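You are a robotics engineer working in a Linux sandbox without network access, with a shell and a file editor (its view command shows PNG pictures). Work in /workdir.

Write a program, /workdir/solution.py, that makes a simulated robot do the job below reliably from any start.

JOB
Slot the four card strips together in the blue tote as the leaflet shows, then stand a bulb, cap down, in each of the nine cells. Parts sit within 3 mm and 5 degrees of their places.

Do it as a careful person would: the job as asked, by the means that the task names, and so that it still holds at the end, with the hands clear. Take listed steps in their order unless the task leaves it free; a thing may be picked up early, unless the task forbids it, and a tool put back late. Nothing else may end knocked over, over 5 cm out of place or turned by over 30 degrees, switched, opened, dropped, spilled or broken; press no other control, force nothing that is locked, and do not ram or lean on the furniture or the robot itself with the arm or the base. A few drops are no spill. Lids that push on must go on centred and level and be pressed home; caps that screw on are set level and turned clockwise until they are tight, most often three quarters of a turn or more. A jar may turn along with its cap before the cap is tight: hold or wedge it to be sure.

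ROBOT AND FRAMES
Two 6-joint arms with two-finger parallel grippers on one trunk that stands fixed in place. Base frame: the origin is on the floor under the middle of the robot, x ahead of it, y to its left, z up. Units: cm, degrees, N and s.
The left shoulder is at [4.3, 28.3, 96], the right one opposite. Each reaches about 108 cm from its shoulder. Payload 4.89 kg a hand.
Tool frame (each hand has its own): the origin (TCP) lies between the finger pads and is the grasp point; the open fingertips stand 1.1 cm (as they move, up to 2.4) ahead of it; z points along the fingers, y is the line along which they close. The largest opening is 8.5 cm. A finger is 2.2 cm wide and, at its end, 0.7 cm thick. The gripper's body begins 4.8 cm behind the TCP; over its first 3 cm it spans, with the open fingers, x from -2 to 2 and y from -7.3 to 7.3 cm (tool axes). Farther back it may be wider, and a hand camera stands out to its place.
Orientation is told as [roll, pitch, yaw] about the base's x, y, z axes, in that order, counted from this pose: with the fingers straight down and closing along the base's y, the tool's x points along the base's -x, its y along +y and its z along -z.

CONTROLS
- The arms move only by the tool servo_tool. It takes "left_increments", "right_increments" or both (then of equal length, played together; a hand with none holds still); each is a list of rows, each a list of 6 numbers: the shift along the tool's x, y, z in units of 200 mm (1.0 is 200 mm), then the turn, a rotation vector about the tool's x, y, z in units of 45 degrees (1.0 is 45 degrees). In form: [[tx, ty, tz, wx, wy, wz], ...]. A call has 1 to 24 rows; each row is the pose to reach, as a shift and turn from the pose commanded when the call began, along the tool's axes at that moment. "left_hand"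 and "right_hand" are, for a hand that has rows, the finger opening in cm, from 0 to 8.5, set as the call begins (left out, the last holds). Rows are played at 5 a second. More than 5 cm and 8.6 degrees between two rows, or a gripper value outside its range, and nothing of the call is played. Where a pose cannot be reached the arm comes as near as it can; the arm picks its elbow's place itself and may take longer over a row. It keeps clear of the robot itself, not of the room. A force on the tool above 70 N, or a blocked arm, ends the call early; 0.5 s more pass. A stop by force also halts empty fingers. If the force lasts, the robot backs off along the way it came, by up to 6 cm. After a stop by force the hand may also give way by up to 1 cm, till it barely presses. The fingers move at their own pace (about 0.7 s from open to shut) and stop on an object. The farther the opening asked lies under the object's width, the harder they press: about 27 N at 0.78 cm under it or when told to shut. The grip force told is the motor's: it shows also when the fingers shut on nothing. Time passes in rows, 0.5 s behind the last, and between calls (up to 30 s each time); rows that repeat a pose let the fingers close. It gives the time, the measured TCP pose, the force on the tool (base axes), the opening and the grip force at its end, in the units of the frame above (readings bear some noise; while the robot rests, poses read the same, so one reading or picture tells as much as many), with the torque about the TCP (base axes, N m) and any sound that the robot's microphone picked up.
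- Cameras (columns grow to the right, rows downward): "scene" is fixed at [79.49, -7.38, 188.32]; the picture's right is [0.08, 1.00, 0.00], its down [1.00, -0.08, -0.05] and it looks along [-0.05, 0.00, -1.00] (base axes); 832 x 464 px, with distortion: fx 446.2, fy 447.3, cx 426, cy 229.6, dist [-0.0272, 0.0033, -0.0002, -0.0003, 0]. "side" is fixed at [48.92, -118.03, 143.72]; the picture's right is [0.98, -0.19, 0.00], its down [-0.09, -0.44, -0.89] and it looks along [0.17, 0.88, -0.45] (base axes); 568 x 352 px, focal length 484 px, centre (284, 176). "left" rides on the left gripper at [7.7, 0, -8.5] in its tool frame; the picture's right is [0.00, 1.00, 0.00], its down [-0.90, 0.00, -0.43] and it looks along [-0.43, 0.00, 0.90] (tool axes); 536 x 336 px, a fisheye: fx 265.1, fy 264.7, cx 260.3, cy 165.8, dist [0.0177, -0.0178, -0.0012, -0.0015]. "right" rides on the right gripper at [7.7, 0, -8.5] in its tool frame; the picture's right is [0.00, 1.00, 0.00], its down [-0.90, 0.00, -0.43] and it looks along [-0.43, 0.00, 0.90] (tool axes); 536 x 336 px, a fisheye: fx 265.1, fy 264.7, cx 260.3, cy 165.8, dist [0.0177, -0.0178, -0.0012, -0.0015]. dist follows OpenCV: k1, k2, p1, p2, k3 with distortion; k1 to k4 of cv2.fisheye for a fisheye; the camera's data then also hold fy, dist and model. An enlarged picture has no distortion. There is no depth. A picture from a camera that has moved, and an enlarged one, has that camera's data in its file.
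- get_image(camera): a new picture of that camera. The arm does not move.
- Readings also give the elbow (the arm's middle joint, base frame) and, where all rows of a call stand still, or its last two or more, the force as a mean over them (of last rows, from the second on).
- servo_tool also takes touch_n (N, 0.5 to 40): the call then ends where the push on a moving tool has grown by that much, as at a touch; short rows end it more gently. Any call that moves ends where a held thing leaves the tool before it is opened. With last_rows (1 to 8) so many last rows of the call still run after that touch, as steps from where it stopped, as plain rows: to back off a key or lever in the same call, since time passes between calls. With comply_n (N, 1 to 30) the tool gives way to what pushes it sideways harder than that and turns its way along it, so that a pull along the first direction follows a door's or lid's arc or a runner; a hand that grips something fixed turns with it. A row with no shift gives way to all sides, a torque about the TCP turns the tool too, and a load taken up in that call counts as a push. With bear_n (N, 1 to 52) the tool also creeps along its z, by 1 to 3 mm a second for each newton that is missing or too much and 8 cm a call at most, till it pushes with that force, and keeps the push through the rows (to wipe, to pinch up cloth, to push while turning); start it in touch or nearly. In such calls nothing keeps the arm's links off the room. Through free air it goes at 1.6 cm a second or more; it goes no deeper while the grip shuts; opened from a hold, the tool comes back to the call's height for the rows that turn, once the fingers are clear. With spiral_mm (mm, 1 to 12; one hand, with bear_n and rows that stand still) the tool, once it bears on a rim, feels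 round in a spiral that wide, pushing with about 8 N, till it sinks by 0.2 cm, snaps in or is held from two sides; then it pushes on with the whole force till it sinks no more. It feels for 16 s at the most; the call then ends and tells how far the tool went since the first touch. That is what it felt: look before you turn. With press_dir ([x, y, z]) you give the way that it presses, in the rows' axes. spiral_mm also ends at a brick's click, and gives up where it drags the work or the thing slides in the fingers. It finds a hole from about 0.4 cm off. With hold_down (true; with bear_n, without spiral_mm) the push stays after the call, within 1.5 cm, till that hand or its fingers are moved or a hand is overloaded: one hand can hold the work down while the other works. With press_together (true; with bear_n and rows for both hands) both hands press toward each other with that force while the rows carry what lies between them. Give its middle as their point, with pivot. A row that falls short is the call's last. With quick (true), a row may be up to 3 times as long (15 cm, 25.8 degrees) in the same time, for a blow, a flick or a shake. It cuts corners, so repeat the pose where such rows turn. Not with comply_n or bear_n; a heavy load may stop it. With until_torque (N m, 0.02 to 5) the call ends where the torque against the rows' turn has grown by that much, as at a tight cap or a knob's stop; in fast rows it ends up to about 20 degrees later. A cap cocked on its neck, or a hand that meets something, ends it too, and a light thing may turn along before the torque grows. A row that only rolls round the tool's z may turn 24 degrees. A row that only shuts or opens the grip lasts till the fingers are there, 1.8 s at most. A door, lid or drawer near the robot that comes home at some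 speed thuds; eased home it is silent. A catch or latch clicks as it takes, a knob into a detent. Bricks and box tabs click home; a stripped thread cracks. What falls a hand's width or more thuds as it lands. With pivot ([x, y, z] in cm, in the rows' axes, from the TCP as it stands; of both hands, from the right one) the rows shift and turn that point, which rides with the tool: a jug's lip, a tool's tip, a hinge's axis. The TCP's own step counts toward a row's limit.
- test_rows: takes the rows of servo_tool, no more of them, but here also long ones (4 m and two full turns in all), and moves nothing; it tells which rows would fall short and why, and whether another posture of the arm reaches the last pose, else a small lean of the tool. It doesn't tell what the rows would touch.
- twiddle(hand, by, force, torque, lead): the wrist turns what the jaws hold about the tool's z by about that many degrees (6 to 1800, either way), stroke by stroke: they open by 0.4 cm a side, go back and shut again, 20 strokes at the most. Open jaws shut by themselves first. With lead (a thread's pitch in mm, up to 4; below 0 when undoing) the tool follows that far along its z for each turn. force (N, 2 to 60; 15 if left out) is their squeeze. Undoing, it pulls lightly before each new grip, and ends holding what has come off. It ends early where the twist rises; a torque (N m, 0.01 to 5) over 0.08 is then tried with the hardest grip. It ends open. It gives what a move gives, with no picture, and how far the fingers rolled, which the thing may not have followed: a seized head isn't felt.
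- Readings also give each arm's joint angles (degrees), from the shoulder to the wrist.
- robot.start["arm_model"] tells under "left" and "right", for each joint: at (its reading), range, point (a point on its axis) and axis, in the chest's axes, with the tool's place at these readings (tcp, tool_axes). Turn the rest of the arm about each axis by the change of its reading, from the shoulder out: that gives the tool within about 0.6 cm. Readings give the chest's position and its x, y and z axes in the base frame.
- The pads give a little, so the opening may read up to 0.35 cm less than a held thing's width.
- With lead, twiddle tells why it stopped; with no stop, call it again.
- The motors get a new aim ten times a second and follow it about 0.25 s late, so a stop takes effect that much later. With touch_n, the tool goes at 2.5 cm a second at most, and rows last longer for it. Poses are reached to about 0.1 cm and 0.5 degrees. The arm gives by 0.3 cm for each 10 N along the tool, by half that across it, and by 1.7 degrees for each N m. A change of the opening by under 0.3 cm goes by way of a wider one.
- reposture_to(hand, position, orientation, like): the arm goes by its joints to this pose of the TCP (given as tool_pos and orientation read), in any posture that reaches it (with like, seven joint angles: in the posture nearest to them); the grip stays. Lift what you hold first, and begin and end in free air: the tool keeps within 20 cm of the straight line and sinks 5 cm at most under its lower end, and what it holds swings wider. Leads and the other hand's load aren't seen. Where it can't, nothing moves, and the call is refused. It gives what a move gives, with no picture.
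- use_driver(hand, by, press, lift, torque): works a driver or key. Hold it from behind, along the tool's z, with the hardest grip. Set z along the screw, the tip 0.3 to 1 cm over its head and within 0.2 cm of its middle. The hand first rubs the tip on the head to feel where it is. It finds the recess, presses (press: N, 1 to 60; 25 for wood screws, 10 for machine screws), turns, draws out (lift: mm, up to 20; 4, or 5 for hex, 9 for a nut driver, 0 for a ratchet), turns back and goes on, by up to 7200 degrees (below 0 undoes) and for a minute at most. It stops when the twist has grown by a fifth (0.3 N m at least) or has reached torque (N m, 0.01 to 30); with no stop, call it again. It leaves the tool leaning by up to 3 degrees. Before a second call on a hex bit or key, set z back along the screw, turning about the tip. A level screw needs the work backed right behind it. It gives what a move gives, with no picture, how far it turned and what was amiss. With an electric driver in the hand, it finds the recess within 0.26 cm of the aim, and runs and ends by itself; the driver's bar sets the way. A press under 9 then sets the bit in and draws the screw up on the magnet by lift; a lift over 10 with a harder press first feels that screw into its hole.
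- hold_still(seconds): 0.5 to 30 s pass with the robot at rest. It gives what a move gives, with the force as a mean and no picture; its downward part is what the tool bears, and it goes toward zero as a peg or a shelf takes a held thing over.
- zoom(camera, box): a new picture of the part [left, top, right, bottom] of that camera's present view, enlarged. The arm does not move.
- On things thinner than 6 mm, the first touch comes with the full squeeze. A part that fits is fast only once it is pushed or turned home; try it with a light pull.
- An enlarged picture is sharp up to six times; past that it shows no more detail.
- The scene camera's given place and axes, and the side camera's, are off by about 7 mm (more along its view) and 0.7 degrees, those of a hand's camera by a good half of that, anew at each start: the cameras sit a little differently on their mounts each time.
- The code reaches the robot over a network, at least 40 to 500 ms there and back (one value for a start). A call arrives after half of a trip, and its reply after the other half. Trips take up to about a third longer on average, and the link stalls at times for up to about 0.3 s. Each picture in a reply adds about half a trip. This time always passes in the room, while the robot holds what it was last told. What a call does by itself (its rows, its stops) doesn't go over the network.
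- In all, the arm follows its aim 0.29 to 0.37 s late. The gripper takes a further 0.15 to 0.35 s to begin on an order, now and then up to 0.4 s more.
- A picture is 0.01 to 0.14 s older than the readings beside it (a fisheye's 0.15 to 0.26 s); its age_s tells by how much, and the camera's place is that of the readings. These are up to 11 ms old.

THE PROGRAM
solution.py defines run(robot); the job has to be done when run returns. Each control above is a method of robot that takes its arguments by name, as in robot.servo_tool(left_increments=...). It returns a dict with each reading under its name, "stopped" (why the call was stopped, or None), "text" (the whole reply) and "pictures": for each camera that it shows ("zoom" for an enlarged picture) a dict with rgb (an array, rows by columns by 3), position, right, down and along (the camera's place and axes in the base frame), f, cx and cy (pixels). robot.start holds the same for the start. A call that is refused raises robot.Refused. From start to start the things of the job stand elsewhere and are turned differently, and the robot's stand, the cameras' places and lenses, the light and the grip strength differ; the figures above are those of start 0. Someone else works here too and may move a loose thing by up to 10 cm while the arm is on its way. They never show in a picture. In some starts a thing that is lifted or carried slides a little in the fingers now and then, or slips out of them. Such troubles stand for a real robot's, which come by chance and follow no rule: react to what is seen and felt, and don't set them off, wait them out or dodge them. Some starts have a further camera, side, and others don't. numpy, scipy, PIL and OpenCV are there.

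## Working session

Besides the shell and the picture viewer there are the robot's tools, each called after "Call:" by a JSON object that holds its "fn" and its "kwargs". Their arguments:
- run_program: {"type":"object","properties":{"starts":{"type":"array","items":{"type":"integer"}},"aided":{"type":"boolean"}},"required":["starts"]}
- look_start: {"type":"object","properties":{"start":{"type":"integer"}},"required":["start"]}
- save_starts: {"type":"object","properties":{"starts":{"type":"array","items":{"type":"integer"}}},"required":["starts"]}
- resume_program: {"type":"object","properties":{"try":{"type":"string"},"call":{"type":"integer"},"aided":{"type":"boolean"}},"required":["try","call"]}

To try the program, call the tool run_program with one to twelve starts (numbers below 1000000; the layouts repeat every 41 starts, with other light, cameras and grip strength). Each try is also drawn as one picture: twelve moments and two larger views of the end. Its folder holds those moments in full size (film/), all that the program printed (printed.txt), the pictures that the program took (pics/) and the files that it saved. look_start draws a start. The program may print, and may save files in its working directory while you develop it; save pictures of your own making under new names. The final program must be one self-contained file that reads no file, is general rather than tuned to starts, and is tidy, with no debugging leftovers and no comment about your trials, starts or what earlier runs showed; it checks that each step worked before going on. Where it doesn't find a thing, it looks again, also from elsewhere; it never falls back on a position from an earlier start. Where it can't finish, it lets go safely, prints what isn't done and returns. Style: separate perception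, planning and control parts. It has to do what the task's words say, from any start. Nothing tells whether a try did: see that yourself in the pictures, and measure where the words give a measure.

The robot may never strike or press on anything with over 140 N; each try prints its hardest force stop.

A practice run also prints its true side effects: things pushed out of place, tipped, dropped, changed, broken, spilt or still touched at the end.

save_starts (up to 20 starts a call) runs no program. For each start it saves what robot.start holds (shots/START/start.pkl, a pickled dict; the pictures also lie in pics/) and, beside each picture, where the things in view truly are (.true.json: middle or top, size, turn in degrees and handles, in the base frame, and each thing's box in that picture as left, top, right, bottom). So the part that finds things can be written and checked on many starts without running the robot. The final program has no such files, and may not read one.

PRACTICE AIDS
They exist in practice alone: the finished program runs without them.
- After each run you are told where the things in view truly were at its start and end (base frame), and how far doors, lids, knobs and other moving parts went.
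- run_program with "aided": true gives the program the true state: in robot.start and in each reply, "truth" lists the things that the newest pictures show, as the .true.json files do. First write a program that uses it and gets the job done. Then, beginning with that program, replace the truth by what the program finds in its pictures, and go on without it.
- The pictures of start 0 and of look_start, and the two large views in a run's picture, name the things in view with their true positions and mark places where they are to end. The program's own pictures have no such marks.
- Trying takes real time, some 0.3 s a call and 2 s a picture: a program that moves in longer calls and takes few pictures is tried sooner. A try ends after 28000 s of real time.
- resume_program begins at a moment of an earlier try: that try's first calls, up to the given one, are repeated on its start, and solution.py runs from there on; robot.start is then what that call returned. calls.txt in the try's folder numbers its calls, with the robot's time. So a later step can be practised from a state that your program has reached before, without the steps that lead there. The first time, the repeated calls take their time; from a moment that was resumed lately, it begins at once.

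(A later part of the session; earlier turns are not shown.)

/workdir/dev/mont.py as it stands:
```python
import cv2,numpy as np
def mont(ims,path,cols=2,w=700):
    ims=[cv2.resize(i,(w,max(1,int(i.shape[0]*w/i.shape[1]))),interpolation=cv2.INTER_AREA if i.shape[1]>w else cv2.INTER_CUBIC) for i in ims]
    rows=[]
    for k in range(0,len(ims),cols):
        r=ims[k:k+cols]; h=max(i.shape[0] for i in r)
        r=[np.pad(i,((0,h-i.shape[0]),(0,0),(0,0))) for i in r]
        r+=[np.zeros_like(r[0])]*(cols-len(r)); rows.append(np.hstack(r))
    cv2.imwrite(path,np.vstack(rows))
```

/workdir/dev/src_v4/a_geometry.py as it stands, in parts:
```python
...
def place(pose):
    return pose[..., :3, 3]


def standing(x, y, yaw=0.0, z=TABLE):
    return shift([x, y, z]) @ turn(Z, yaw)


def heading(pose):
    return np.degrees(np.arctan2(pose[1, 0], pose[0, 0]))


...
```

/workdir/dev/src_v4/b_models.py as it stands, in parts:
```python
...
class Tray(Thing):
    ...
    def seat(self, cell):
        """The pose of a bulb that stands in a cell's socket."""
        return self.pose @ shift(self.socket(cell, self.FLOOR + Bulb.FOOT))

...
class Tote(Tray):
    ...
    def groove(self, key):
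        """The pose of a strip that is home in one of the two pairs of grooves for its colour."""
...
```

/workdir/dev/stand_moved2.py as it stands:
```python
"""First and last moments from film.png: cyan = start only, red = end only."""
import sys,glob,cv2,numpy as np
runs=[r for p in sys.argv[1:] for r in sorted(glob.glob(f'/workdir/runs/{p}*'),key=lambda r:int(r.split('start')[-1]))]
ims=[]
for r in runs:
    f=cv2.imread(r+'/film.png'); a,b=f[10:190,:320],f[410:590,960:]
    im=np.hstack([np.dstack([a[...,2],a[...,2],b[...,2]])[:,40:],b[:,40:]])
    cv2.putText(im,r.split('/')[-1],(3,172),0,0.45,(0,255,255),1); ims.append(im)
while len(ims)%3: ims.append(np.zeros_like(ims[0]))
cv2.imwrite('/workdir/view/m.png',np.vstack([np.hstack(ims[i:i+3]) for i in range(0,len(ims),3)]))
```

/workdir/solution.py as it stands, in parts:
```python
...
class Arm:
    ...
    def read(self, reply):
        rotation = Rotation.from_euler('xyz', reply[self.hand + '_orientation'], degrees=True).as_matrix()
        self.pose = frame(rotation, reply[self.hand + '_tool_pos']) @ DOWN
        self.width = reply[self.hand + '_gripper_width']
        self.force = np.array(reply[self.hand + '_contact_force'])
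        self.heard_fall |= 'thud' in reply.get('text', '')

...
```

```bash
cd /workdir/dev; cat > m035.py <<'E'
from lib import *
D={167:"73.5 1.0 94|77.2 1.2 -86 73.8 -3.0 4 69.8 .7 -86 73.2 5.0 4|72.9 9 74 -6.9 65.6 8.5 73.4 .9 81.4 -6.4 80.8 1.6 66 .5 66.6 -7.5 80.3 9.5",
168:"79.7 15.1 0|79.7 11.5 0 83.6 15.1 -90 79.7 18.9 0 75.7 15.2 -90|87.6 22.6 79.7 22.4 87.6 15.2 87.7 7.8 79.7 15.1 71.7 22.5 71.8 15.1 79.7 7.8 71.7 7.8",
169:"74.7 -4.7 -90|78.4 -4.6 -90 74.7 -8.7 0 71 -4.7 -90 74.7 -.7 0|82 3.4 82 -12.6 74.6 -4.6 67.2 3.2 82 -4.7 67.2 -12.7 74.6 3.3 74.7 -12.6 67.4 -4.8",
170:"79.1 -4.5 -7|78.7 -8.1 -7 83.1 -5 -97 79.6 -.8 -7 75.2 -4 -97|70.2 -10.8 88 1.9 80 2.9 72.1 3.9 86.9 -5.5 86.1 -12.8 78.1 -11.8 79.1 -4.6 71.1 -3.5",
171:"78.6 10.7 -163|79.8 7.2 17 82.4 11.9 -73 77.6 14.3 17 74.8 9.5 -73|86.3 13.1 84.1 20.2 73.1 1.3 88.4 6 76.5 17.8 78.7 10.7 80.8 3.7 68.9 15.4 71 8.4",
172:"67.6 .5 96|71.3 .9 -84 68.1 -3.5 6 64 .1 -84 67.2 4.5 6|60.2 -.2 74.1 9.2 66.7 8.5 67.6 .5 61.2 -8.2 75.9 -6.6 59.4 7.7 74.9 1.3 68.4 -7.3",
173:"66.8 2.4 -1|66.6 -1.2 -1 70.8 2.3 -91 66.8 6.1 -1 62.8 2.5 -91|67 9.8 58.7 2.7 75 9.7 58.9 10 66.7 2.4 74.6 -5.1 66.7 -4.9 74.7 2.2 58.7 -4.8",
174:"82.1 6.5 -20|80.9 3 -20 85.8 5.2 -109 83.3 10 -20 78.3 7.9 -110|77.1 16.2 72.1 2.2 74.5 9.2 92 10.8 89.6 3.9 84.6 13.4 87.2 -3.1 82.1 6.6 79.5 -.4",
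175:"77.7 2.7 -95|81.5 2.5 -95 77.4 -1.2 -5 74.1 3.1 -95 78.1 6.7 -5|69.8 -4.7 77.8 2.8 78.4 10.7 85.8 10.1 70.3 3.3 77 -5.2 85.2 2.1 84.4 -5.8 71.1 11.4",
176:"80.6 .3 -74|84.2 1.4 -74 81.8 -3.5 16 77.1 -.7 -74 79.5 4.2 16|85.5 10 87.7 2.2 71.2 5.9 80.6 .4 75.7 -9.4 90 -5.2 73.5 -1.8 78.4 8.1 82.9 -7.4",
177:"69.5 8.4 -1|69.4 4.7 -1 73.5 8.3 -91 69.6 12 -1 65.5 8.5 -91|77.5 8.3 61.5 8.5 69.7 15.8 77.5 15.6 77.2 .9 69.5 8.4 61.7 15.9 69.3 1.1 61.4 1.2",
178:"65.2 7.8 -1|65.1 4 -1 69.1 7.7 -92 65.3 11.4 -1 61.2 7.8 -91|73.3 15 72.9 .3 73.1 7.7 65.2 15.2 65.1 .4 57.1 .5 57.2 8 57.3 15.4 65.1 7.8"}
def measure(D):
  for k,s in D.items():
    t,S,B=[np.array(p.split(),float) for p in s.split('|')]; T=Tote(standing(*t)); S=S.reshape(4,3); B=B.reshape(9,2)
    C=np.array([place(T.seat(c))[:2] for c in Tote.CELLS]); d=np.linalg.norm(B[:,None]-C,axis=2); e=[];a=[]
    for (x,y,yaw),col in zip(S,('white','brown')*2):
        g=min((T.groove(q) for q in Tote.GROOVES if q[0]==col),key=lambda g:np.hypot(*(place(g)[:2]-[x,y])))
        e.append(np.hypot(*(place(g)[:2]-[x,y]))); a.append(abs((yaw-heading(g)+90)%180-90))
    print(k,'cells',len(set(d.argmin(1))),'bulb mm %.1f'%(10*d.min(1).max()),'strip mm %.1f deg %.0f'%(10*max(e),max(a)))
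if __name__=='__main__': measure(D)
E
python3 m035.py; python3 stand_moved2.py 035
```

```text
167 cells 9 bulb mm 1.4 strip mm 0.6 deg 0
168 cells 9 bulb mm 1.4 strip mm 1.0 deg 0
169 cells 9 bulb mm 1.4 strip mm 1.0 deg 0
170 cells 9 bulb mm 1.4 strip mm 0.9 deg 0
171 cells 9 bulb mm 1.2 strip mm 1.2 deg 0
172 cells 9 bulb mm 1.6 strip mm 0.8 deg 0
173 cells 9 bulb mm 1.9 strip mm 1.7 deg 0
174 cells 9 bulb mm 1.7 strip mm 0.9 deg 1
175 cells 9 bulb mm 1.9 strip mm 1.7 deg 0
176 cells 9 bulb mm 1.7 strip mm 1.1 deg 0
177 cells 9 bulb mm 1.7 strip mm 1.1 deg 0
178 cells 9 bulb mm 1.7 strip mm 1.1 deg 1
```

View /workdir/view/m.png

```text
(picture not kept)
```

```bash
cd /workdir; cmp solution.py dev/final_v4.py && cmp solution.py runs/035_start178/solution.py && echo same; for r in 167 170 174 175; do echo == $r; ls runs/035_start$r/pics | grep png | sed 's/.png//; s/_right/R/; s/_left/L/; s/_scene/S/' | tr '\n' ' '; echo; done; ls runs/035_start167/pics | grep -c true
```

```text
same
== 167
000L 000R 000S 000_side 004S 006L 009L 011L 015R 018R 020R 024L 027L 029L 032L 036R 039R 043L 054R 055L 066R 067L 071L 081R 082L 092R 093L 097L 105R 106L 116R 117L 120L 127R 128L 136R 137L 141R 143R 148R 158L 159R 161L 169R 174R 179S 181L 183L 188R 190R 193R 201L 202R 210R 213R 222L 223R 231R 235R 237R 242R 250L 251R 254L 261R 264R 274L 275R 283R 286R 293L 294R 302R 305R 313L 314R 321R 324R 332L 333R 343L 344R 346L 354R 357R 364L 365R 373R 376S 378L 380L 384R 386R 
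== 170
000L 000R 000S 000_side 004S 007L 009L 012L 017R 020R 022R 026L 029L 031L 034L 038R 041R 045L 056R 057L 067R 068L 072L 079R 080L 090R 091L 094L 104R 105L 115R 116L 119L 129R 130L 139R 140L 145R 154L 155R 163R 166R 174L 175R 183L 184R 187L 194R 198R 208S 212R 214R 216R 219R 222R 231L 232R 239R 243R 250L 251R 259R 262R 271L 272R 279R 282R 291L 292R 300R 303R 310L 311R 319R 322R 332L 333R 340R 344R 347R 350R 358L 359R 362L 369R 372S 376R 378R 380R 382R 
== 174
000L 000R 000S 000_side 004S 007L 009L 012L 016R 019R 021R 025L 028L 030L 034L 038R 041R 045L 056R 057L 067R 068L 072L 079R 081L 089R 090L 094L 104R 105L 115R 116L 120L 129R 130L 141R 142L 145R 147R 152R 163L 164R 166L 168L 169R 171L 179R 183S 185L 187L 192R 194R 197R 206L 207R 221R 225R 233L 234R 242R 245R 255L 256R 264R 267R 275L 276R 283R 286R 294L 295R 304R 309R 316L 317R 325R 328R 335L 336R 344R 348R 350R 353R 363L 364R 365L 372R 378R 380R 383R 391L 392R 395L 402R 405S 407L 409L 414R 416R 
== 175
000L 000R 000S 000_side 004S 006L 009L 013L 017R 020R 022R 026L 029L 031L 035L 039R 042R 046L 057R 058L 068R 069L 074L 083R 084L 094R 095L 100L 108R 109L 118R 119L 123L 129R 130L 139R 140L 148S 151L 153L 158R 160R 164R 172L 173R 186L 187R 189L 197R 202R 209L 210R 218R 223R 231L 232R 242R 245R 253L 254R 262R 265R 274L 275R 282R 286R 289R 294R 303L 304R 306L 315R 319R 329L 330R 338R 341R 349L 350R 363L 364R 367L 375R 379R 381R 384R 392L 393R 395L 402R 405S 407L 409L 413R 415R 
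0
```

```bash
cd /workdir; python3 - <<'E'
import cv2,numpy as np
R={167:'174R 179S 188R 190R 193R',170:'198R 208S 216R 219R 222R',174:'166L 171L 179R 192R 197R',175:'039R 042R 148S 158R 160R'}
N={'R':'right','L':'left','S':'scene'}; rows=[]
for r,s in R.items():
    row=[]
    for n in s.split():
        im=cv2.imread(f'runs/035_start{r}/pics/{n[:3]}_{N[n[3]]}.png'); im=cv2.resize(im,(380,238),interpolation=cv2.INTER_AREA)
        cv2.putText(im,f'{r} {n}',(4,16),0,0.55,(0,255,255),2); row.append(im)
    rows.append(np.hstack(row))
cv2.imwrite('view/m.png',np.vstack(rows))
E
```

```text
(no output)
```

View /workdir/view/m.png

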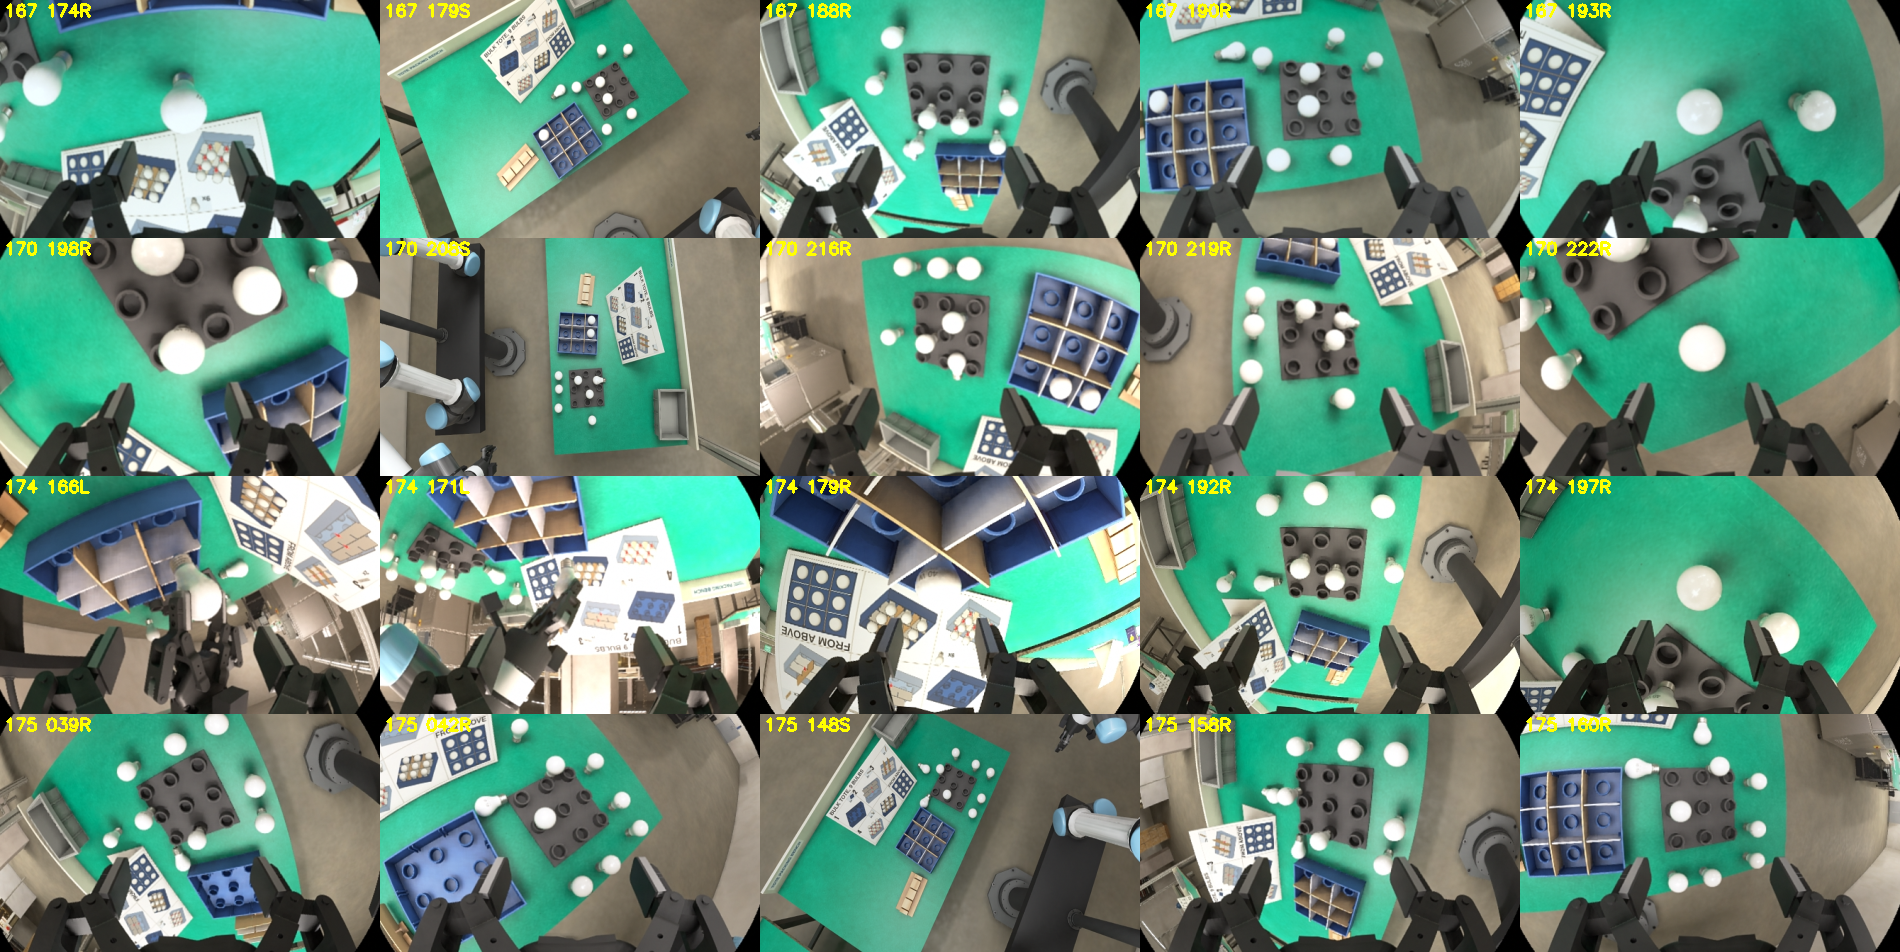

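```bash
cd /workdir && cmp solution.py dev/final_v4.py && echo identical && python3 -c "import ast;ast.parse(open('solution.py').read());print('parses')" && wc -l solution.py && grep -nE "open\(|truth|imwrite|pickle|np\.load|np\.save|imread" solution.py; grep -n "^import\|^from" solution.py; ls -d runs/* tries/* 2>/dev/null | tail -20; ls
```

```text
identical
parses
2531 solution.py
7:import collections
8:import copy
9:import itertools
11:import cv2
12:import numpy as np
13:from scipy import ndimage, spatial
14:from scipy.spatial.transform import Rotation
runs/033_start144
runs/033_start148
runs/033_start162
runs/033_start163
runs/033_start164
runs/033_start165
runs/033_start166
runs/034_start143
runs/035_start167
runs/035_start168
runs/035_start169
runs/035_start170
runs/035_start171
runs/035_start172
runs/035_start173
runs/035_start174
runs/035_start175
runs/035_start176
runs/035_start177
runs/035_start178
build.sh
dev
pics
runs
shots
solution.py
src
start0
summ.py
view
```

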